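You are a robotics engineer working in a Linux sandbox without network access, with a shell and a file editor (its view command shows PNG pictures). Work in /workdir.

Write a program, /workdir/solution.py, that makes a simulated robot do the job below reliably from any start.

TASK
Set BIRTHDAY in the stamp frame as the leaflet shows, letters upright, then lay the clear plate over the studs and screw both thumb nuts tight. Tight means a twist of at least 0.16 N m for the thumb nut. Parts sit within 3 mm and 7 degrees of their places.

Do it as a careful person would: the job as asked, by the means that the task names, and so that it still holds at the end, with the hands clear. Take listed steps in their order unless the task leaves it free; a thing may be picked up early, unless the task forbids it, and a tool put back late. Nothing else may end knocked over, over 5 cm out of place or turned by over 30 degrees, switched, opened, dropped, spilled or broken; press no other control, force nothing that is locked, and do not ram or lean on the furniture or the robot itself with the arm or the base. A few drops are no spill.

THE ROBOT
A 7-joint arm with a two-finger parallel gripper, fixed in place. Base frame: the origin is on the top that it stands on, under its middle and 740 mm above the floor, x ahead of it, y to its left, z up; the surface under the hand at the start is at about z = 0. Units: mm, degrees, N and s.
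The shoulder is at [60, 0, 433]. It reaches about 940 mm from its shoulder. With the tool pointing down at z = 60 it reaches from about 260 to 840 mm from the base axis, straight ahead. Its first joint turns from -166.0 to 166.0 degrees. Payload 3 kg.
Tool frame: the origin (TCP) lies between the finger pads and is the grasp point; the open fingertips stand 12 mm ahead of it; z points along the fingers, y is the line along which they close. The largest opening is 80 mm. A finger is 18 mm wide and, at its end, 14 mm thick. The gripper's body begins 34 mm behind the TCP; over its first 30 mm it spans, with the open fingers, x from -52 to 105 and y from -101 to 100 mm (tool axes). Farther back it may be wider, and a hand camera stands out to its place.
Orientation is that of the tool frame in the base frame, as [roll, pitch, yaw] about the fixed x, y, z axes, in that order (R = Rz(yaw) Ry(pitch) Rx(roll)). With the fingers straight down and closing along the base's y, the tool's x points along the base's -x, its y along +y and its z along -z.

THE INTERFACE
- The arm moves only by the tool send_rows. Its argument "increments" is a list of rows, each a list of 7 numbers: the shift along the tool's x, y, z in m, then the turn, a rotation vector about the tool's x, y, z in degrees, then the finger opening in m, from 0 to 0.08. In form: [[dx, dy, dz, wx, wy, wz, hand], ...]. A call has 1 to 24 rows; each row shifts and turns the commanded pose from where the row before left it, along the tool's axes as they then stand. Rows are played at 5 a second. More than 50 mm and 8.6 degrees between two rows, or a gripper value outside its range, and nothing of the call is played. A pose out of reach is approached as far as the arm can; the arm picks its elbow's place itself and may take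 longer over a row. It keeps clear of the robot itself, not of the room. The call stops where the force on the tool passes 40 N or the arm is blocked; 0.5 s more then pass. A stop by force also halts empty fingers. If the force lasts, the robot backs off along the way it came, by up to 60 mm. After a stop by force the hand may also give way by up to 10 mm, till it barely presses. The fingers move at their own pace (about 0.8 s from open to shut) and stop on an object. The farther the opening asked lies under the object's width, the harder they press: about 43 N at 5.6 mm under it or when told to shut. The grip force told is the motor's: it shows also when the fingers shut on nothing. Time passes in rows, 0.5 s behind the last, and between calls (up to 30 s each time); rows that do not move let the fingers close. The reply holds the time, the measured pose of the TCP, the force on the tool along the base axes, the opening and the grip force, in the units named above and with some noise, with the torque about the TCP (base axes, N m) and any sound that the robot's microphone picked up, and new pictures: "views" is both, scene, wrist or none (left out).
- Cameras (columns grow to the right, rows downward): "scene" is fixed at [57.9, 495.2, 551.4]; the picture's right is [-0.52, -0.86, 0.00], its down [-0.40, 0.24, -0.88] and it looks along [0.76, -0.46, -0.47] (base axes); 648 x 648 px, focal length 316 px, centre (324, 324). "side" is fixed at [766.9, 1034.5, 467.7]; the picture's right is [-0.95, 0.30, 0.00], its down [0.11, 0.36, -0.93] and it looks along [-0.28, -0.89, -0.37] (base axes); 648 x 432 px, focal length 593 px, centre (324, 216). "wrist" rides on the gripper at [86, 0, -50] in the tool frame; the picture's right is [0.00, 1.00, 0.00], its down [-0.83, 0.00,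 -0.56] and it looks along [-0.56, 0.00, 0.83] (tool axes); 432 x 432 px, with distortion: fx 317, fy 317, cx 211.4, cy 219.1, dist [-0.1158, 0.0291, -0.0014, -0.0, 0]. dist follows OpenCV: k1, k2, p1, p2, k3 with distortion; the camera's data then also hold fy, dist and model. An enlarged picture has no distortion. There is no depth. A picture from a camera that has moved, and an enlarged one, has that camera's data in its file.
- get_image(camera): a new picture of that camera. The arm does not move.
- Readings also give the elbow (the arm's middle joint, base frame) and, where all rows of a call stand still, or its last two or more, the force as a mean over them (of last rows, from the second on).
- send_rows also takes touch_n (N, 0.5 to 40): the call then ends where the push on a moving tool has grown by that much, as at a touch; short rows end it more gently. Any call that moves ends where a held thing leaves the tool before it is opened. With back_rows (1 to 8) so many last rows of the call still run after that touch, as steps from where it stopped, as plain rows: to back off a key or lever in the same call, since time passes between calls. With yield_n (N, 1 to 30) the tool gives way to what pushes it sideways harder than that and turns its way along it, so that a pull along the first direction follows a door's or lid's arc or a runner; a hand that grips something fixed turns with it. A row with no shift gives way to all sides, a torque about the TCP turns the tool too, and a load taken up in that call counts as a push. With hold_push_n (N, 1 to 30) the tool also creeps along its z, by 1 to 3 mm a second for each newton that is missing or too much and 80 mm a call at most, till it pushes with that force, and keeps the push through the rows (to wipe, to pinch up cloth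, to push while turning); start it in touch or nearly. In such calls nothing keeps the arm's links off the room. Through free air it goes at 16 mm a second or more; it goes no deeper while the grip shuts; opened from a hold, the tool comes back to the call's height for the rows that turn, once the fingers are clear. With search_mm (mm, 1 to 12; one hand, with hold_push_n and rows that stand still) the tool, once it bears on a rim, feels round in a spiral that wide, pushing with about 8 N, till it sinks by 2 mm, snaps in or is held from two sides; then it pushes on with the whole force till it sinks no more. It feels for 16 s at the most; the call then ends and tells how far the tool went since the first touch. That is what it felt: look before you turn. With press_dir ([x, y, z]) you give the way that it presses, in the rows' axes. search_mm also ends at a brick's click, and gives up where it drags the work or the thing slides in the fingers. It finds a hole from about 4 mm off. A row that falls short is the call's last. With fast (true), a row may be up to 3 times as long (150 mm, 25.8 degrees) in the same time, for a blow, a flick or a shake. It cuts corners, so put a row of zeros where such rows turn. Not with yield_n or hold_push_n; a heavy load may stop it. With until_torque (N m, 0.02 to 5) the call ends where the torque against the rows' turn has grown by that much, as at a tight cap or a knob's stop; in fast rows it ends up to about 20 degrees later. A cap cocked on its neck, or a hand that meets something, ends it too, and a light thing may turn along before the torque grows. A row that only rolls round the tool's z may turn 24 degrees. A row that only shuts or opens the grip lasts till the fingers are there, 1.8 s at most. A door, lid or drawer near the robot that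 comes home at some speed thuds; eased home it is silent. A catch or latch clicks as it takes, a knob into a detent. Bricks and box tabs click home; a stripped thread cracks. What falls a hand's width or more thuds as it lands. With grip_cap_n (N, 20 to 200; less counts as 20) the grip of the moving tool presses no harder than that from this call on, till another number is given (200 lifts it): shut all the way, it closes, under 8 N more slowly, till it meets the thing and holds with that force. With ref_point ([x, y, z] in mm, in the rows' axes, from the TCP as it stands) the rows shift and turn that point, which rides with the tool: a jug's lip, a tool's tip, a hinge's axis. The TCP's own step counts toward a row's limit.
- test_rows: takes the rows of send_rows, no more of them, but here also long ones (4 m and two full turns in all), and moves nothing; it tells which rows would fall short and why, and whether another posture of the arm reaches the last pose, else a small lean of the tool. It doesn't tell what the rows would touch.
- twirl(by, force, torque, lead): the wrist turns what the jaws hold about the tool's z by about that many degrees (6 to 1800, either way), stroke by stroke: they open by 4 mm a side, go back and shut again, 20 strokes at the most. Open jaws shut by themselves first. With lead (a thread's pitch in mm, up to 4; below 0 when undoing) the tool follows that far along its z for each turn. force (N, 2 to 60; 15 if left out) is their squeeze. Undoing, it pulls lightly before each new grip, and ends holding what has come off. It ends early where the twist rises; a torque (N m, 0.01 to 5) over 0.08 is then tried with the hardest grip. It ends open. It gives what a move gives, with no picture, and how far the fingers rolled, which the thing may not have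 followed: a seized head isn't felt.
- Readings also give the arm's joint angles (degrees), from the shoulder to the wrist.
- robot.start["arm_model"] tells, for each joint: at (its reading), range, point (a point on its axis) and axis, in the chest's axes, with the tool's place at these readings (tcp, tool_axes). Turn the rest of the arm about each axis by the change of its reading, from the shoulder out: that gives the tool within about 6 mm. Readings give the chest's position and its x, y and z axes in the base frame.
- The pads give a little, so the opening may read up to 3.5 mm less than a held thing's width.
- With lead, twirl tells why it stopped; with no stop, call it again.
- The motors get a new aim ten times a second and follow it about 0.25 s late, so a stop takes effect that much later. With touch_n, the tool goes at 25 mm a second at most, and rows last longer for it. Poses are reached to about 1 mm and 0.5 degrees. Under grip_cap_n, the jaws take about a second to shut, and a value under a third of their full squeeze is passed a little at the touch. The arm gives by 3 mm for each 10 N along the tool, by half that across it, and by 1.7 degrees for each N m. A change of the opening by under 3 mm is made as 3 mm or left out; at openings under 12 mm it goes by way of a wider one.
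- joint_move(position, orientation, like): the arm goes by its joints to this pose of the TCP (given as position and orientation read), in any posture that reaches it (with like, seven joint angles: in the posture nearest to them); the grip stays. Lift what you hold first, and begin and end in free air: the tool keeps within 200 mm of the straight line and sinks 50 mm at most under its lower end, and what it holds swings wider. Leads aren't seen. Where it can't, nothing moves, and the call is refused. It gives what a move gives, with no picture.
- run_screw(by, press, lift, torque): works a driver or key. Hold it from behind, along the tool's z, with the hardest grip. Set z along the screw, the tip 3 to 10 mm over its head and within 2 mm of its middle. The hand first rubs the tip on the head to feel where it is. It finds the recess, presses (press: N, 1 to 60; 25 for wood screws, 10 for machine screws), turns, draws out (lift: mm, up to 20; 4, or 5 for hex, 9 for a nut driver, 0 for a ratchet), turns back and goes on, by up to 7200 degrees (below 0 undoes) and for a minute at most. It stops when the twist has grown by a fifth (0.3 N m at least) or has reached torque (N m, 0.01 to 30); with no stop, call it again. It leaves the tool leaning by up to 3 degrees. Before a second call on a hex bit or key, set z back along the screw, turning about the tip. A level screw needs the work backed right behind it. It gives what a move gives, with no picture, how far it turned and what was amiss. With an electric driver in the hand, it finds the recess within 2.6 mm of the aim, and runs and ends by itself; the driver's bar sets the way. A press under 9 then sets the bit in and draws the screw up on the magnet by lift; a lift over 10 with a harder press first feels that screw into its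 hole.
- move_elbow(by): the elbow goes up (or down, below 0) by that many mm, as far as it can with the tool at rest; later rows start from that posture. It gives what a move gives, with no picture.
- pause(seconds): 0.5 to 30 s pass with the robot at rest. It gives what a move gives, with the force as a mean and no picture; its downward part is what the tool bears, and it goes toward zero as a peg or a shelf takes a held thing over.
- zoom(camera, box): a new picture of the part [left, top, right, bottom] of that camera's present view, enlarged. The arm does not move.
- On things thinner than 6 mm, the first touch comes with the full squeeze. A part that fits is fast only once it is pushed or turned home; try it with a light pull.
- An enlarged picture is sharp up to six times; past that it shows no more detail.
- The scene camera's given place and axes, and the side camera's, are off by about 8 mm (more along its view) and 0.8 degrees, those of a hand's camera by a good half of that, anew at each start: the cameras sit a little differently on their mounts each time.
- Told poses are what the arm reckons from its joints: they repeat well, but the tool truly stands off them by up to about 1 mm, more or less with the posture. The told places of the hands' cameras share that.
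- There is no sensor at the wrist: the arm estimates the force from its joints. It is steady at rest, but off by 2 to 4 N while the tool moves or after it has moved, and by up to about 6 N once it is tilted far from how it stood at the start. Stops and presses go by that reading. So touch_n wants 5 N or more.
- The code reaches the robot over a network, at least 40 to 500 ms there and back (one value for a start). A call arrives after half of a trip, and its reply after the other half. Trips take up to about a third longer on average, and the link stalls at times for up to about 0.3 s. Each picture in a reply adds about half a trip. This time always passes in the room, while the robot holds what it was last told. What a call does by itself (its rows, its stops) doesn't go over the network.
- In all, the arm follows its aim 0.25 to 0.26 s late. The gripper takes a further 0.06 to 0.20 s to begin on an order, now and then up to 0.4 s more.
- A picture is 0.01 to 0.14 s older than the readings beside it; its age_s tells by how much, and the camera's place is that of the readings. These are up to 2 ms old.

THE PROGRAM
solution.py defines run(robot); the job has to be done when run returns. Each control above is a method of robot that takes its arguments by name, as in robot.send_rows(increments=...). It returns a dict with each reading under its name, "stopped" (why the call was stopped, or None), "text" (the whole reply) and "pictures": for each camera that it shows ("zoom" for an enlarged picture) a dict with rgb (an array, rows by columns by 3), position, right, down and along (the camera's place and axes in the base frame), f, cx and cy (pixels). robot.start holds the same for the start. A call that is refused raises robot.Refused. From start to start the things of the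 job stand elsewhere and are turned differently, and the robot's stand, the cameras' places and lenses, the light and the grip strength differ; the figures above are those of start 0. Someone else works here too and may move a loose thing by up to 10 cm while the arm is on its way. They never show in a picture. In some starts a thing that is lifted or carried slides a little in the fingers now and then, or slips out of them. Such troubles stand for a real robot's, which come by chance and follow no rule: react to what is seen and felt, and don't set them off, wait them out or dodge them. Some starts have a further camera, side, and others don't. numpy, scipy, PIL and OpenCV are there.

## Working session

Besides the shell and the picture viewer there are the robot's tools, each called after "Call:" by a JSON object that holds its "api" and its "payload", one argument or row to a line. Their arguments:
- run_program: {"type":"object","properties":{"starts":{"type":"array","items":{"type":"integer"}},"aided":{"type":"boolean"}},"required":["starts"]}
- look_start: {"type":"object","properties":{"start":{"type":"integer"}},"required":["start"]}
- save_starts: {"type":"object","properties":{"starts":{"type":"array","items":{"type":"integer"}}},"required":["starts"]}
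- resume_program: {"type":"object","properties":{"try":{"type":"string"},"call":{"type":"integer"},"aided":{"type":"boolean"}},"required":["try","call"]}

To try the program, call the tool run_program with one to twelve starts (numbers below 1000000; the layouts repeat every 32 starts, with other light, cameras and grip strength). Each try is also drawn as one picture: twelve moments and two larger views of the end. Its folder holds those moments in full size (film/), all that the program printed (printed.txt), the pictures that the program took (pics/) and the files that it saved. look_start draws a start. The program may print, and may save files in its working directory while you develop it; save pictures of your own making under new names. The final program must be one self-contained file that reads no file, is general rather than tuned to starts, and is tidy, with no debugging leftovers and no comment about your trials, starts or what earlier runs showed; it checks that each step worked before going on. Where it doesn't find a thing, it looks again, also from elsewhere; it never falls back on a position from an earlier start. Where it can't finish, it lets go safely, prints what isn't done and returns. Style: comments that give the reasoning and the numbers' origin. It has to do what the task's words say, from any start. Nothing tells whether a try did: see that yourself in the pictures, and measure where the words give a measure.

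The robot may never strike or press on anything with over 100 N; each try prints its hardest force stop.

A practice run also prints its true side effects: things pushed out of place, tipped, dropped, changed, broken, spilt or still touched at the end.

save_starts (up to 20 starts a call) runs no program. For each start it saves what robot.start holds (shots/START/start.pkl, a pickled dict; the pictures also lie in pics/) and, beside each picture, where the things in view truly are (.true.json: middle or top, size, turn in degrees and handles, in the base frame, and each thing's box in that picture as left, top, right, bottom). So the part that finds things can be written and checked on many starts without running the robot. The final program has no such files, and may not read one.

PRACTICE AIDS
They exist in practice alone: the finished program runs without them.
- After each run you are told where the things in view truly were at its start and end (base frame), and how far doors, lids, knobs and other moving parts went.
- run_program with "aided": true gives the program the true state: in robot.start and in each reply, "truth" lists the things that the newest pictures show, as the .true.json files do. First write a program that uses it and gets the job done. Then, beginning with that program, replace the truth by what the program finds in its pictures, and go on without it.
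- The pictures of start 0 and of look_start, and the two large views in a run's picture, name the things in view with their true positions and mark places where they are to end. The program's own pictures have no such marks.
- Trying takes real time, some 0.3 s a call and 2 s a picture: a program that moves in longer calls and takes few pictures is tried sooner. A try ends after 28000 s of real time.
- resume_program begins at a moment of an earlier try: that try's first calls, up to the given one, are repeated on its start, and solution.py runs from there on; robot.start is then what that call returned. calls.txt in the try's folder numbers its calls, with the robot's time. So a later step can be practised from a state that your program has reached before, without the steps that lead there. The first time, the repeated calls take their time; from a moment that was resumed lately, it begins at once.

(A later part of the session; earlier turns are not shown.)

```bash
cd /workdir && cat src/h_bench.py
```

```text
# ---------------------------------------------------------------- keeping track of the parts
WORD = 'BIRTHDAY'
# Six wide views cover the work area round the frame; these are their middles in its axes.
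OVERLOOK = ((80, -140), (-140, -140), (-360, -140), (-360, 100), (-140, 100), (80, 100))


class Bench:
    """What is known of the table and the things on it."""

    def __init__(self, arm, frame):
        self.arm, self.room = arm, Room()
        self.home = frame       # the frame's pose at the start, the numbers at -y
        self.frame = Frame('frame')
        self.started = {}       # the studs that hold their nuts, and where they were felt
        self.pegs = [Peg(letter) for letter in WORD]
        self.nuts = [Nut('first nut', 'nut'), Nut('second nut', 'nut')]
        self.plate = Plate('plate')
        self.parts = self.pegs + self.nuts + [self.plate]
        self.leads = []         # (paint, point) of patches that may be parts
        self.load = None        # the part in the fingers

    @property
    def filled(self):
        """The sockets that hold their pegs."""
        return [k for k, peg in enumerate(self.pegs) if peg in self.frame.riders]

    def put(self, part, T):
        """Notes where a part is; None where that isn't known."""
        part.T = T
        if T is not None:
            part.last, part.upset = apply(T, part.middle), T[2, 2] < 0.999
        self.room.put(part.name, [] if T is None or part in self.frame.riders else part.boxes(T))
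        for rider, own in part.riders.items():
            self.put(rider, None if T is None else T @ own)

    def mount(self, part, T):
        """Notes that the part sits on the frame at T, or with None that it no longer does."""
        if T is None:
            del self.frame.riders[part]
        else:
            self.frame.riders[part] = inv(self.frame.T) @ T
        self.put(part, T)
        self.put(self.frame, self.frame.T)

    def travel(self, T, opening=None):
        """Takes the hand to the pose by a clear way, and in a posture that leaves it room to turn."""
        arm = self.arm
        load = self.load and self.load.outline(self.load.held)
        gap = arm.gap if self.load else max(arm.gap, opening or 0)
        arrived = arm.follow(self.room.route(arm.aim, T, gap, load) + [T], opening)
        if arm.twisted if arrived else arm.stop == OUT_OF_REACH:
            dbg('UNTWIST', arm.reply['joint angles'])
            height = 190 if min(self.room.away(P[:3, 3], 'leaflets') for P in (arm.T, T)) > 300 else HIGH
            if arm.straight(reachable(at_height(arm.aim, max(arm.aim[2, 3], height))), 30) or arm.T[2, 3] > height - 40:
                arm.untwist(reachable(at_height(T, max(T[2, 3], height))))
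            arrived = arm.follow(self.room.route(arm.aim, T, gap, load) + [T], opening)
        if not arrived:
            raise Trouble('the arm was stopped: ' + arm.stop)

    def overlook(self, roll=0.0, shift=0.0):
        """Wide pictures of the whole work area, from above the leaflet's height."""
        arm, views = self.arm, []
        arm.straight(reachable(at_height(arm.aim, max(arm.aim[2, 3], 330))), 40)
        for x, y in OVERLOOK:
            point = apply(self.home, (x + shift, y - abs(shift), -FRAME_TOP))
            T = reachable(looking_at(point, hand(azimuth(point) - roll, 15), 400, 28), 25)
            # The wall stands some 380 mm behind the frame.
            T = reachable(shifted(T, -self.home[:3, 1] * max(apply(inv(self.home), T[:3, 3])[1] - 200, 0)))
            if arm.swing(T):
                views.append(arm.picture())
        if len(views) < 3:
            raise Trouble('the arm was stopped on its look round')
        return views

    def survey(self):
        views = self.overlook()
        # The table in front of the frame is mostly bare, so its colour tells the camera's cast.
        patches = [view.flatten(self.home @ pose((-80, -140, -FRAME_TOP)), (200, 70), 4) for view in views]
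        table = np.vstack([image[shown] for image, shown in patches]) + 1.0
        table = table[table.max(1) < 250]
        self.arm.gain[:] = TABLE_COLOUR / np.median(table / table[:, 1:2], 0)
        self.furnish(Plan(views, self.home))
        self.note_leads(views)
        # Parts that stand upright are known by their marks, so these are settled first.
        for fallen, part in itertools.product((False, True), self.parts):
            self.follow_leads(part, 0, fallen)
        self.bound_table()

    def bound_table(self):
        """The floor looks like the table. So that is trusted to reach, along and across the wall,
        only as far as things stand on it. The last 100 mm before the leaflet are left to the hand."""
        into = inv(self.leaflet)
        known = apply(into, np.vstack([(0, 0, 0), self.home[:3, 3]] + [part.last for part in self.parts if part.T is not None]))
        bare = apply(into, self.bare)[:, :2]
        self.bare = self.bare[((bare > known.min(0)[:2]) & (bare < (known[:, 0].max(), -100))).all(1)]

    def furnish(self, plan):
        """Fills the room with what stands round the frame."""
        room, floor = self.room, at_height(self.home, 0)
        room.put('holder', [block(floor, 236, 68, 13), block(floor, 223, 57, HOLDER_RIM),
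                            block(floor, 279, 24, 8), block(floor, 267, 10, 11)])
        self.put(self.frame, self.home)
        rack, board, leaflet = plan.wooden(RACK_SIZE), plan.wooden(BOARD_SIZE), plan.leaflet()
        if rack is not None:
            # The two spare pegs stand in it.
            room.put('rack', [block(rack, *RACK_SIZE)])
            room.put('spares', [block(rack @ pose((*at, 0)), 22, 28, 39) for at in ((0, 33), (-40, -33))])
        if board is not None:
            room.put('board', [block(board, *BOARD_SIZE)] + [block(board @ pose((x, 0, 0)), 16, 60, RAIL_TOP) for x in (-115, 5)])
            self.plate.last = apply(board, (-55, 0, RAIL_TOP + 3))
        if leaflet is None:
            raise Trouble('the leaflet is not to be seen, so the hand cannot keep clear of it')
        self.leaflet = leaflet
        # Another kit's leaflet leans beside it, and the wall is right behind their tops.
        lean = leaflet @ pose(turn=rot('x', -np.degrees(np.arctan2(LEAFLET_DEPTH, LEAFLET_HEIGHT))))
        length = np.hypot(LEAFLET_DEPTH, LEAFLET_HEIGHT)
        room.put('leaflets', [box(lean, (-LEAFLET_WIDTH / 2 - 10, -3, 0), (LEAFLET_WIDTH / 2 + 10, 200, length)),
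                              box(lean, (LEAFLET_WIDTH / 2 + 40, -20, 0), (900, 200, length))])
        room.put('wall', [box(leaflet, (-2000, LEAFLET_DEPTH, 0), (2000, 900, 2000))], edges=False)
        # Whatever isn't bare table beyond the frame's right end belongs to the other kit.
        bare, seen = plan.bare()
        rows, columns = np.nonzero(cv2.morphologyEx((seen & ~bare).astype(np.uint8), cv2.MORPH_OPEN, np.ones((17, 17))))
        points = plan.points(columns, rows)
        local = apply(inv(floor), points)
        other = (local[:, 0] > 185) & (local[:, 1] > -120) & (room.distance(points, set(room.things) - {'stand'}) > 70)
        if other.any():
            room.put('other kit', [box(floor, (*local[other, :2].min(0) - 5, 0), (700, 300, 62))])
        rows, columns = np.nonzero(cv2.erode(cv2.medianBlur(bare.astype(np.uint8), 21), np.ones((31, 31)), borderValue=0)[::8, ::8])
        self.bare = plan.points(8 * columns, 8 * rows)

    def foreign(self, point):
        """Whether a patch of paint there belongs to a leaflet, the other kit or a spare peg."""
        return self.room.away(point, 'leaflets', 'wall', 'stand', 'other kit') < 0 or self.room.away(point, 'spares') < 2

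    def note_leads(self, views, faint=False):
        """Gathers the patches of paint in wide pictures; those that more of them show come first."""
        groups = []
        for view, paint in itertools.product(views, PAINT):
            for point, _ in paint_spots(view, paint, faint=faint):
                if self.foreign(point) or radius(point) > 950:
                    continue
                same = [points for kind, points in groups if kind == paint and norm(points[0] - point) < 25]
                same[0].append(point) if same else groups.append((paint, [point]))
        self.leads = [(paint, np.median(points, 0)) for paint, points in sorted(groups, key=lambda g: -len(g[1]))]
        dbg('leads', [(k, len(p), apply(inv(self.home), p[0])[:2].astype(int).tolist()) for k, p in groups])

    def taken(self, point, slack, paint=None):
        """Whether a known peg or nut is at that point; with `paint`, one that may show in it."""
        return any(part.T is not None and norm((part.last - point)[:2]) < slack
                   for part in self.pegs + self.nuts if paint in (None, part.paint, ALIKE.get(part.paint)))

    def viewpoint(self, point, distance, attempt):
        """A clear pose over the point; each attempt looks from another side."""
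        rolls = np.roll((0, -90, 90, -170), -attempt)
        for roll in rolls:
            T = vantage(point, roll, distance, 27, 135)
            if self.room.clearance(T, self.arm.gap) > 20:
                return T
        return vantage(point, 0, 400, 27)

    def confirm(self, part):
        """The pose of a known part as it is seen from here, or None where it has gone."""
        if part is self.frame:
            return self.read_frame(part.T)
        view = self.arm.zoom(part.last, part.reach)
        return view and part.as_known(view)

    def recognise(self, part, point, view=None):
        """The pose of a peg or nut that stands upright near the point, or None."""
        view = view or self.arm.zoom(point, part.reach)
        if view is None:
            return None
        floors = self.room.floors(point, 16) + [*part.perches] * bool(self.room.away(point * (1, 1, 0), 'holder') < 10)
        return next((T for floor in floors for T in [part.upright(view, point, floor)] if T is not None), None)

    def examine(self, part, point, attempt):
        """The pose of the part, however it lies, from pictures of that point from three sides; or None."""
        views = []
        for side in range(6):
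            if len(views) == 3 or side - len(views) == 4:
                break
            self.travel(self.viewpoint(point, 170, attempt + side))
            view = self.arm.zoom(point, part.reach + 6)
            T = view and self.recognise(part, point, view)
            if T is not None:
                return T
            mask = view and part.spot(view, point)
            if mask is not None and all(norm(view.eye - other.eye) > 50 for other in views):
                views.append(view)
                point = view.on_level(np.argwhere(mask).mean(0)[::-1], point[2])
        # Where two paints are alike, the better fit decides what lies there.
        rival = next((other for other in self.pegs + self.nuts if other.paint == ALIKE.get(part.paint)), None)
        fits = []
        for kind in filter(None, (part, rival)):
            sights = [(view, mask) for view in views for mask in [kind.spot(view, point)] if mask is not None]
            fits.append(kind.fallen(sights, self.room.floors(point, 16)) if len(sights) > 1 else (None, 0))
        keep('fallen%d' % self.arm.robot.n, (part.name, [plain(view) for view in views], point, fits))
        T, score = fits[0]
        if score < 0.55 or score < fits[-1][1]:
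            return None
        if T[2, 2] < 0.99:
            return T
        # It stands on something else. Only its marks tell which way round.
        poses = (part.upright(view, T[:3, 3], part.floor(T)) for view in views)
        return next((T for T in poses if T is not None), None)

    def read_frame(self, guess):
        """The frame's pose from the letters in it, which are sought round the guess; or None."""
        seats = {k: socket(guess, k)[:3, 3] for k in self.filled}
        view = self.arm.zoom(list(seats.values()), 24)
        letters = {k: view and read_letter(view, WORD[k], seat, 10, True) for k, seat in seats.items()}
        letters = {k: T[:3, 3] for k, T in letters.items() if T is not None and abs(yaw_of(inv(guess) @ T)) < 20}
        if len(letters) < 3:
            return None
        # The letters' height is seen to a millimetre; on the table and in the holder it is known.
        seen = np.median([p[2] for p in letters.values()])
        top = next((z for z in (PEG_HEIGHT, FRAME_TOP + PEG_TOP) if abs(seen - z) < 3), seen)
        along, middle = np.polyfit(SOCKET_X[list(letters)], view.on_level(view.project(list(letters.values())), top), 1)
        dbg('   word', list(letters), 'seen %.1f' % seen, 'scale %.3f' % norm(along), middle)
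        if abs(norm(along) - 1) > 0.06:
            return None
        # On the table, pegs that no plate holds down are pushed up.
        top = FRAME_SIZE[2] if top == PEG_HEIGHT and not self.frame.clamped else top - PEG_TOP
        return flat(*middle[:2], top, np.degrees(np.arctan2(along[1], along[0])))

    def scan(self, point, attempt, distance=240):
        """Looks down on the point and notes the missing parts that stand round it. Returns each
        missing part's patches of paint."""
        self.travel(self.viewpoint(point, distance, attempt))
        view, patches = self.arm.picture(), {}
        for part in self.pegs + self.nuts:
            if part.T is not None or part is self.load:
                continue
            spots = [p for p, _ in paint_spots(view, part.paint, faint=attempt > 1)]
            # Glare can bleach a part's top, so the point itself is tried, too.
            spots += [p for paint, p in self.leads if paint == part.paint and norm(p - point) < 5
                      and all(norm(p - q) > 20 for q in spots)]
            patches[part] = [spot for spot in sorted(spots, key=lambda p: norm(p - point)) if norm(spot - point) < 0.6 * distance
                             and not self.foreign(spot) and view.shows(view.project(spot), 25)]
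            for spot in patches[part]:
                if part.T is None and not self.taken(spot, 16, part.paint):
                    self.note(part, self.recognise(part, spot))
        return patches

    def note(self, part, T):
        """Notes a peg or nut that was found, unless it is a known one or a spare: brown shows as orange."""
        if T is not None and not self.taken(apply(T, part.middle), 10) \
                and self.room.away(apply(T, part.bodies[0].mean(0)), 'spares') > -1:
            self.put(part, T)
            dbg('found', part.name, apply(T, part.middle), round(yaw_of(T)), round(np.degrees(np.arccos(T[2, 2]))))

    def follow_leads(self, part, attempt, fallen=True):
        """Looks where the part was last and where its paint showed."""
        if part.T is not None:
            return
        if part is self.plate:
            return self.look_for_plate(attempt)
        if part is self.frame:
            return self.look_for_frame(attempt)
        examined = []
        for point in [part.last] * (part.last is not None) + [p for paint, p in self.leads if paint == part.paint]:
            if part.T is not None or point is not part.last and self.taken(point, 20, part.paint):
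                continue
            for spot in self.scan(point, attempt, 300 if point is part.last else 240)[part]:
                if fallen and part.T is None and not self.taken(spot, 16, part.paint) \
                        and all(norm(spot - p) > 20 for p in examined):
                    examined.append(spot)
                    self.note(part, self.examine(part, spot, attempt))

    def look_for_plate(self, attempt):
        plate = self.plate
        points = [] if plate.last is None else [plate.last]
        if attempt:
            points += [apply(self.home, (x, y, -20)) for x, y in OVERLOOK]
        for point in points:
            self.travel(self.viewpoint(point, 300, attempt))
            rough = match_plate(self.arm.picture(), np.array([*point[:2], 20]), 130, 0.4)
            if rough is None:
                continue
            # It may lean on something, which only shows from several sides.
            views = []
            for side in range(3):
                self.travel(self.viewpoint(rough[:3, 3], 290, attempt + side))
                views += filter(None, [self.arm.zoom(apply(rough, plate.points), 30)])
            floors = (RAIL_TOP, *self.room.floors(rough[:3, 3], 0), *plate.perches)
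            T = locate_plate(views, rough[:3, 3], [floor + 6 for floor in floors])
            keep('plate%d' % self.arm.robot.n, ([plain(view) for view in views], rough, T))
            if T is not None:
                dbg('found plate', T[:3, 3], yaw_of(T), tilt_of(T))
                return self.put(plate, T)

    def look_for_frame(self, attempt):
        """Any one letter in it tells where to read the others."""
        frame, pegs = self.frame, [self.pegs[k] for k in self.filled]
        leads = [point for paint, point in self.leads if attempt and paint in [peg.paint for peg in pegs]]
        for point in [frame.last] + leads:
            self.scan(point, attempt, 280)
            guesses = [peg.T @ inv(frame.riders[peg]) for peg in pegs if peg.T is not None]
            self.put(frame, next((T for T in map(self.read_frame, guesses) if T is not None), None))
            if frame.T is not None:
                return

    def find(self, part):
        for attempt in range(4):
            if attempt and part.T is None and part is not self.plate:
                self.note_leads(self.overlook((0, 0, -70, 60)[attempt], (0, 0, 70, -70)[attempt]), attempt > 1)
            self.follow_leads(part, attempt)
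        if part.T is None:
            raise Trouble('the %s is not to be seen' % part.name)

    def free_spots(self, part):
        """Up to four places on the bare table, well within reach, with room for the part and the
        hand; the best one first."""
        if not len(self.bare):
            return []
        room = np.minimum(self.room.distance(self.bare + 10 * UP, ('table', part.name)), 110)
        # A long part needs room at its ends, too, in one way of laying it at least.
        ends = [[side * 0.4 * np.ptp(part.points[:, 0]) * rot('z', yaw)[:, 0] for side in (-1, 0, 1)] for yaw in range(0, 180, 30)]
        away, nearest = KDTree(self.bare).query(self.bare + np.array(ends)[:, :, None])
        room = np.where(away < 12, room[nearest], 0).min(1).max(0)
        cost = -3 * room + np.array([2 * max(abs(radius(p) - 520) - 60, 0) + 0.2 * norm(p - part.last) for p in self.bare])
        spots = []
        for k in cost.argsort():
            if room[k] > 35 and all(norm(self.bare[k] - spot) > 70 for spot in spots):
                spots.append(self.bare[k])
        return spots[:4]
```

```bash
cd /workdir && cat src/i_plan.py src/j_handle.py
```

```text
# ---------------------------------------------------------------- choosing grasps
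# A place is a part's pose with a cost, and the angle that it is to be turned there, clockwise.
# A stance is the hand's pose and opening for one place.
Place = collections.namedtuple('Place', 'cost T span', defaults=[0])
Stance = collections.namedtuple('Stance', 'cost place tool opening')
Move = collections.namedtuple('Move', 'cost grasp start end')


def worst(measure, tools, *arguments):
    """The highest of the measure's answers for these poses, or None if one of them is None."""
    answers = list(itertools.takewhile(lambda answer: answer is not None, (measure(T, *arguments) for T in tools)))
    return max(answers) if len(answers) == len(tools) else None


def as_it_lies(part, T, at):
    """The places at that point of the table in which the part is tilted as it is at T."""
    return [Place(0, part.standing(rot('z', yaw) @ T[:3, :3], at)) for yaw in range(0, 360, 30)]


class Planner:
    """Finds the cheapest grasp for taking a part from one place to another. A cost of 1 stands
    for a lean of 40 degrees, or for 3 mm of clearance where 5 are wanted."""

    def __init__(self, room, part, grasps=None):
        self.room, self.part, self.but = room, part, (part.name,)
        self.grasps = grasps or part.grasps
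        self.known = {}

    def strain(self, tool):
        """The cost of a pose for the arm, or None where it can't be had."""
        # Leaning by more than 53 degrees, the hand's body would be on the table.
        if tool[2, 2] > -0.6:
            return None
        spare = min(reserve(tool), reserve(shifted(tool, self.part.hover * UP)))
        roll = lean_and_roll(tool)[1]
        margin = min(roll - ROLL_RANGE[0], ROLL_RANGE[1] - roll)
        if spare < 0 or margin < 0:
            return None
        # A grasp that failed counts twice, and once against all that close the same way.
        failures = sum(1 + (norm((T - tool)[:3, 3]) < 5 and norm(turn_between(T, tool)) < 15) for T in self.part.failed
                       if norm((T - tool)[:3, 3]) < 25 and abs(T[:3, 1] @ tool[:3, 1]) > 0.94)
        # Leaning with the wrist straight or bent back, the forearm may spin round to its stop.
        lean = tilt_of(tool) * (1 if nominal_joints(tool)[5] > 10 else 1.6)
        return lean / 40 + max(15 - spare, 0) / 20 + max(20 - margin, 0) / 40 + failures

    def crowding(self, tool, width):
        """The cost of what stands round the hand and the opening that goes with it, or None."""
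        best = None
        for play, cost in ((6, 0.0), (3, 0.6)):
            opening = width + 2 * play
            # The fingertips may come close to what is under them, but want room at their sides.
            clear = self.room.clearance(shifted(tool, 3 * UP), opening, self.but)
            if clear < 0.5 or min(self.room.clearance(tool, gap, self.but) for gap in (opening, width)) < 0.7:
                continue
            cost += max(5 - clear, 0) / 2
            if best is None or cost < best[0]:
                best = cost, opening
            if cost < 0.6:
                break
        return best

    def options(self, places):
        """For each grasp, its stances at these places by the arm's cost alone, cheapest first."""
        key = id(places)
            table = {}
            for place in places:
                turned = np.array([place.T @ flat(0, 0, 0, -a) for a in np.arange(0, place.span + 1, 22.5)])
                for k, grip in enumerate(self.grasps):
                    tools = turned @ grip.tool
                    strain = worst(self.strain, tools)
                    if strain is not None:
                        table.setdefault(k, []).append((place.cost + strain, place, tools))
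            self.known[key] = places, {k: sorted(rows, key=lambda r: r[0]) for k, rows in table.items()}, {}
        return self.known[key][1:]

    def stance(self, k, places):
        table, stances = self.options(places)
        if k not in stances:
            best = None
            for cost, place, tools in table.get(k, ()):
                if best and cost >= best.cost:
                    break
                crowding = worst(self.crowding, tools, self.grasps[k].width)
                if crowding and (best is None or cost + crowding[0] < best.cost):
                    best = Stance(cost + crowding[0], place, tools[0], crowding[1])
            stances[k] = best
        return stances[k]

    def cheapest(self, sources, targets):
        starts, ends = self.options(sources)[0], self.options(targets)[0]
        grasps, best = self.grasps, None
        for least, k in sorted((grasps[k].cost + starts[k][0][0] + ends[k][0][0], k) for k in starts if k in ends):
            if best and least >= best.cost:
                break
            start = self.stance(k, sources)
            end = start and self.stance(k, targets)
            if end and (best is None or grasps[k].cost + start.cost + end.cost < best.cost):
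                best = Move(grasps[k].cost + start.cost + end.cost, grasps[k], start, end)
        return best

    def stages(self, at):
        """The ways to stand the part at that point of the table, and the ways to lay it there.
        Each is a list of places that come to the same."""
        part = self.part

        def ways(tips, yaws):
            stages = [[Place(abs(angle - angles[0]) / 30, part.standing(
                rot('z', azimuth(at) + yaw) @ rot(axis, angle) @ rot('z', turn), at)) for angle in angles for turn in part.turns]
                for axis, *angles in tips for yaw in yaws]
            return [stage for stage in stages if self.room.distance(part.outline(stage[0].T), ('table', part.name)).min() > 12]

        return ways(part.stands, range(0, 360 // len(part.turns), 30)), ways(part.lies, range(0, 360, 45))

    def plan(self, goals, spots):
        """The next move or None, and whether it ends at a goal. If the part is upset, or no one grasp
        suits both ends, it first goes to the table at one of the `spots`."""
        direct = None if self.part.upset else self.cheapest(self.here, goals)
        if direct and direct.cost < 4.5:
            return direct, True
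        cost, first = next((way for way in (self.staged(goals, at) for at in spots) if way[1]), (np.inf, None))
        # A second grasp takes time and is one more chance for a slip.
        return (direct, True) if direct and direct.cost < cost + 1 else (first, False)

    def staged(self, goals, at):
        """The cost of the way over that point of the table, and its first move or None."""
        part = self.part
        upright, lying = self.stages(at)
        cost, first = self.by_way_of(upright, goals)
        if first and first.start.cost < 3:
            return cost, first
        # Where it is hemmed in or far off, it is safer just to get it out, though that leaves it
        # lying or takes a rough grasp.
        ways = [(0, cost, first), (0, *self.by_way_of(lying, sum(upright[::2], [])))]
        if part.paint and norm((part.last - at)[:2]) > 40:
            move = Planner(self.room, part, part.rough_grasps()).cheapest(self.here[:1], as_it_lies(part, part.T, at))
            ways.append((1.5, move and move.cost + 3, move))
        return min(((extra + move.start.cost, cost, move) for extra, cost, move in ways if move),
                   key=lambda way: way[0], default=(0, np.inf, None))[1:]

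    def here(self):
        return [Place(0, self.part.T @ flat(0, 0, 0, turn)) for turn in self.part.turns]

    def by_way_of(self, stages, goals):
        ways = []
        for stage in stages:
            first = self.cheapest(self.here, stage)
            second = first and self.cheapest(stage, goals)
            if second:
                ways.append((first.cost + second.cost, first))
        return min(ways, key=lambda way: way[0], default=(np.inf, None))

    def slide(self, spare, loose):
        """The hand's poses for sliding the plate, with the shut fingertips on it, by the shortest
        straight way to where it lies flat with room for a finger and `spare` mm on each side; or
        None. It may push the `loose` things along."""
        plate, room, but = self.part, self.room, ('table', self.part.name, *loose)
        level = flat(*plate.last[:2], 6, yaw_of(plate.T))
        # It pivots under the fingertips where an end rubs on something, so its ends count as narrower.
        outline = plate.outline(np.eye(4))
        outline[:, 1] *= 1 - abs(outline[:, 0]) / 200
        outline = apply(level, outline)
        fingers = apply(level, [[(x + dx, y, -3) for dx in (-12, 0, 12) for y in (-35, -26, -17, 17, 26, 35)]
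                                for x in range(-55, 56, 10)])

        def overlap(shift):
            """How many points of its outline, which lie 4 mm apart, are inside other things."""
            return (room.distance(outline + shift, but) < -1).sum()

        def hand_poses(way, length):
            for pitch, turn in itertools.product((0, -15, 15), (90, 270, 0, 180)):
                axes = hand(yaw_of(level) + turn, pitch)
                poses = [pose(level[:3, 3] + s * way - axes @ (0, 0, 12), axes) for s in range(0, length + 1, 4)]
                if worst(self.strain, poses[::-4]) is not None and all(room.clearance(T, 0, but) > 1 for T in poses[::2]):
                    yield poses

        # It may slide off what it leans on, but not run into anything.
        ways = [(rot('z', angle)[:, 0], overlap(0)) for angle in range(0, 360, 3)]
        for length in range(4, 260, 4):
            ways = [(way, now) for way, before in ways for now in [overlap(length * way)] if now <= before]
            for way, now in ways:
                if length >= 16 and not now and any(room.distance(points + length * way, but).min() > spare for points in fingers):
                    for poses in hand_poses(way, length):
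                        return poses
        return None


# ---------------------------------------------------------------- picking up and putting down
def holds(arm, grip):
    """The pads give, so that the opening reads up to 3.5 mm less than the width. No part of a peg or
    a nut is thinner than 9 mm."""
    return arm.gap > (9 if grip.rough else grip.width) - 4


def pick(bench, part, move):
    """Grips the part and lifts it a little."""
    arm, start, width = bench.arm, move.start, move.grasp.width
    part.failed.append(start.tool)  # till it has worked
    bench.travel(shifted(start.tool, part.hover * UP), start.opening)
    # Someone may have moved it while the arm was on its way.
    bench.put(part, bench.confirm(part))
    if part.T is None:
        raise Trouble('the %s is not where it was' % part.name)
    T = min((part.T @ flat(0, 0, 0, turn) for turn in part.turns), key=lambda T: norm(turn_between(T, start.place.T)))
    dbg('   seen off', T[:3, 3] - start.place.T[:3, 3], turn_between(start.place.T, T))
    if norm(T[:3, 3] - start.place.T[:3, 3]) > 5 or norm(turn_between(T, start.place.T)) > 8:
        raise Trouble('the %s has moved' % part.name)
    tool = T @ move.grasp.tool
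    # From 22 mm up the fingertips still clear the part.
    if not arm.trim(shifted(tool, 22 * UP), 0.4):
        raise Trouble('the hand met something over the ' + part.name)
    depth = arm.T[2, 3] - tool[2, 3]
    short = depth - arm.feel_down(depth, 8, (depth - 2, depth))
    if short > 3:
        bench.put(part, None)
        raise Trouble('the fingers met something %.0f mm short of the %s' % (short, part.name))
    arm.grip(0, grip_cap_n=part.squeeze)
    bench.put(part, None)
    if not holds(arm, move.grasp) or arm.gap > width + 2:
        raise Trouble('the fingers closed to %.1f mm on the %s' % (arm.gap, part.name))
    # Closing, the pads centre the part and square it; the rest stays as it was seen.
    nominal = inv(move.grasp.tool)
    off = inv(arm.T) @ T @ move.grasp.tool
    part.held = pose(off[:3, 3] * (1, 0, 1), rot('y', turn_between(np.eye(4), off)[1])) @ nominal
    part.grip, bench.load = move.grasp, part
    dbg('   gripped', part.name, 'off', off[:3, 3], turn_between(np.eye(4), off), 'gap', arm.gap)
    if not arm.rise(15):
        raise Trouble('the %s did not come up: %s' % (part.name, arm.stop))
    part.failed.clear()


def has_slid(bench):
    """Looks how the part sits in the fingers now, and notes it."""
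    arm, part = bench.arm, bench.load
    if not holds(arm, part.grip):
        raise Trouble('the %s has left the fingers' % part.name)
    if part is bench.frame or part.grip.rough:
        return False    # it finds its place by feel
    view = arm.zoom(apply(arm.T @ part.held, part.points), 9)
    held, met = part.fit_held(view, arm.T, part.held) if view else (part.held, 0.0)
    middle = apply(part.held, part.bodies[0].mean(0))
    shift, ray = apply(held, part.bodies[0].mean(0)) - middle, unit(middle - CAMERA)
    pivot = turn_between(np.eye(4), held @ inv(part.held))[1]
    # The picture is good to 0.3 mm across its ray and 1.5 mm along it, and to a degree or two.
    slid = met > 0.6 and (abs(np.cross(ray, shift)[1]) > 1.1 or abs(shift @ ray) > 4 or abs(pivot) > part.steady)
    dbg('   held', part.name, 'across %.2f y %.2f ray %.2f pivot %.1f met %.2f' % (np.cross(ray, shift)[1], shift[1], shift @ ray, pivot, met), 'SLID' if slid else '')
    keep('held%d' % arm.robot.n, (part.name, view and plain(view), arm.T, part.held, held, arm.gap))
    if slid:
        part.held = shifted(held, -np.clip(shift @ ray, -1.2, 1.2) * ray - (0, shift[1], 0))
    # The pads centre the part, so what shows beside their middle is the camera's own error.
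    if met > 0.75 and abs(shift[1]) < 1.8:
        arm.mount = shifted(arm.mount, -shift[1] * arm.camera[1, :3])
    return slid


def stance_as_held(bench, places):
    part = bench.load
    return Planner(bench.room, part, [part.grip._replace(tool=inv(part.held))]).stance(0, places)


def carry(bench, end, places, height):
    """Brings the held part over its place. If it slides on the way, the stance is chosen anew."""
    for _ in range(4):
        bench.travel(shifted(end.place.T @ inv(bench.load.held), height * UP))
        if not has_slid(bench):
            return end
        end = stance_as_held(bench, places)
        if end is None:
            break
    raise Trouble('the %s has slid too far in the fingers' % bench.load.name)


def let_go(bench, opening):
    arm, part = bench.arm, bench.load
    part.last = apply(arm.T @ part.held, part.middle)
    arm.grip(opening)
    bench.load = None


def put_down(bench, end):
    """Sets the held part on the table."""
    arm, part = bench.arm, bench.load
    bench.travel(shifted(end.place.T @ inv(part.held), 45 * UP))
    has_slid(bench)
    tool = end.place.T @ inv(part.held)
    if not arm.straight(shifted(tool, 8 * UP), 12, 1):
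        raise Trouble('the %s met something on its way down' % part.name)
    arm.feel_down(arm.T[2, 3] - tool[2, 3] + 0.7, 6, (0, 10))
    let_go(bench, end.opening)
    # A part that was or is upset, or may have turned, has to be looked at anew.
    bench.put(part, None if part.upset or part.grip.rough or tilt_of(end.place.T) > 1 else end.place.T)
    arm.rise(30)


def drag_free(bench, planner):
    """If the plate is hemmed in on the table, slides it into the open with the shut fingertips
    pressed on its top. Returns whether it did."""
    arm, part = bench.arm, bench.plate
    if part.last[2] > 14:
        return False
    move = planner.cheapest(planner.here, planner.here)
    if move and move.start.cost < 2 and len(part.failed) < 2:
        return False
    nuts = [nut.name for nut in bench.nuts]
    poses = planner.slide(6, []) or planner.slide(6, nuts) or planner.slide(0, nuts)
    if not poses:
        return False
    dbg('DRAG', part.name, poses[0][:3, 3], (poses[-1] - poses[0])[:3, 3], len(poses))
    bench.travel(shifted(poses[0], 25 * UP), 0)
    bench.put(part, None)
    part.failed.clear()
    arm.feel_down(arm.T[2, 3] - part.last[2] - 8, 6, (22, 99))
    if not arm.stop:
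        raise Trouble('the fingertips did not meet the ' + part.name)
    for leg in np.array_split(poses[1:], len(poses) // 20 + 1):
        if not arm.play([at_height(T, arm.aim[2, 3]) for T in leg], hold_push_n=6, touch_n=18):
            break
        arm.aim = at_height(arm.aim, arm.T[2, 3])
    part.last += (arm.T - poses[0])[:3, 3] * (1, 1, 0)
    arm.rise(40)
    return True


def fetch(bench, part, goals):
    """Gets the part into the fingers with a grasp that suits one of the goals. Returns the stance there."""
    for attempt in range(8):
        bench.find(part)
        planner = Planner(bench.room, part)
        if part is bench.plate and attempt < 4 and drag_free(bench, planner):
            continue
        spots = bench.free_spots(part)
        move, final = planner.plan(goals, spots)
        # The room's boxes are generous, and the fingers stop at a touch: so at last the part is
        # tried where they nearly fit.
        for by, at in itertools.product((3, 6, 9), spots[:1]):
            move = move or Planner(bench.room.shrunk(by), part).staged(goals, at)[1]
        if move is None:
            bench.put(part, None)   # it may have been seen wrongly
            raise Trouble('the %s cannot be gripped where it is' % part.name)
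        dbg('MOVE', part.name, 'final' if final else 'stage', 'cost %.1f' % move.cost, 'width', move.grasp.width, 'ROUGH' * move.grasp.rough,
            'tool in part', move.grasp.tool[:3, 3], 'lean %d %d' % (tilt_of(move.start.tool), tilt_of(move.end.tool)),
            'start %.1f end %.1f place %.1f' % (move.start.cost, move.end.cost, move.end.place.cost), 'cpu %d' % _time.process_time())
        pick(bench, part, move)
        if final:
            return move.end
        put_down(bench, move.end)
    raise Trouble('the %s did not stay as it was put down' % part.name)


def recover(bench):
    """Frees the hand after a mishap: what it still holds goes to a free place on the table."""
    arm, part = bench.arm, bench.load
    if part and not holds(arm, part.grip):
        part.last = np.array([*arm.T[:2, 3], 15.0])
        bench.load = part = None
    if not part:
        arm.grip(max(arm.opening, arm.gap + 6 * (arm.opening == 0)))
    arm.rise(max(100 - arm.T[2, 3], 10))
    if not part:
        return
    for at in bench.free_spots(part):
        upright, lying = Planner(bench.room, part).stages(at)
        end = stance_as_held(bench, sum(upright, [])) or stance_as_held(bench, sum(lying, [])) \
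            or stance_as_held(bench, as_it_lies(part, arm.T @ part.held, at))
        if end:
            return put_down(bench, end)
    raise Trouble('the %s cannot be put down as it is held' % part.name)


def insist(bench, step, *arguments):
    """Tries a step again after a mishap, from what is then seen."""
    for attempt in range(8):
        try:
            if attempt:
                recover(bench)
            return step(bench, *arguments)
        except (Trouble, ValueError) as trouble:    # a fit to a picture that shows too little may raise the latter
            dbg('TROUBLE', trouble, '' if isinstance(trouble, Trouble) else _tb.format_exc())
            last = trouble
    raise last
```

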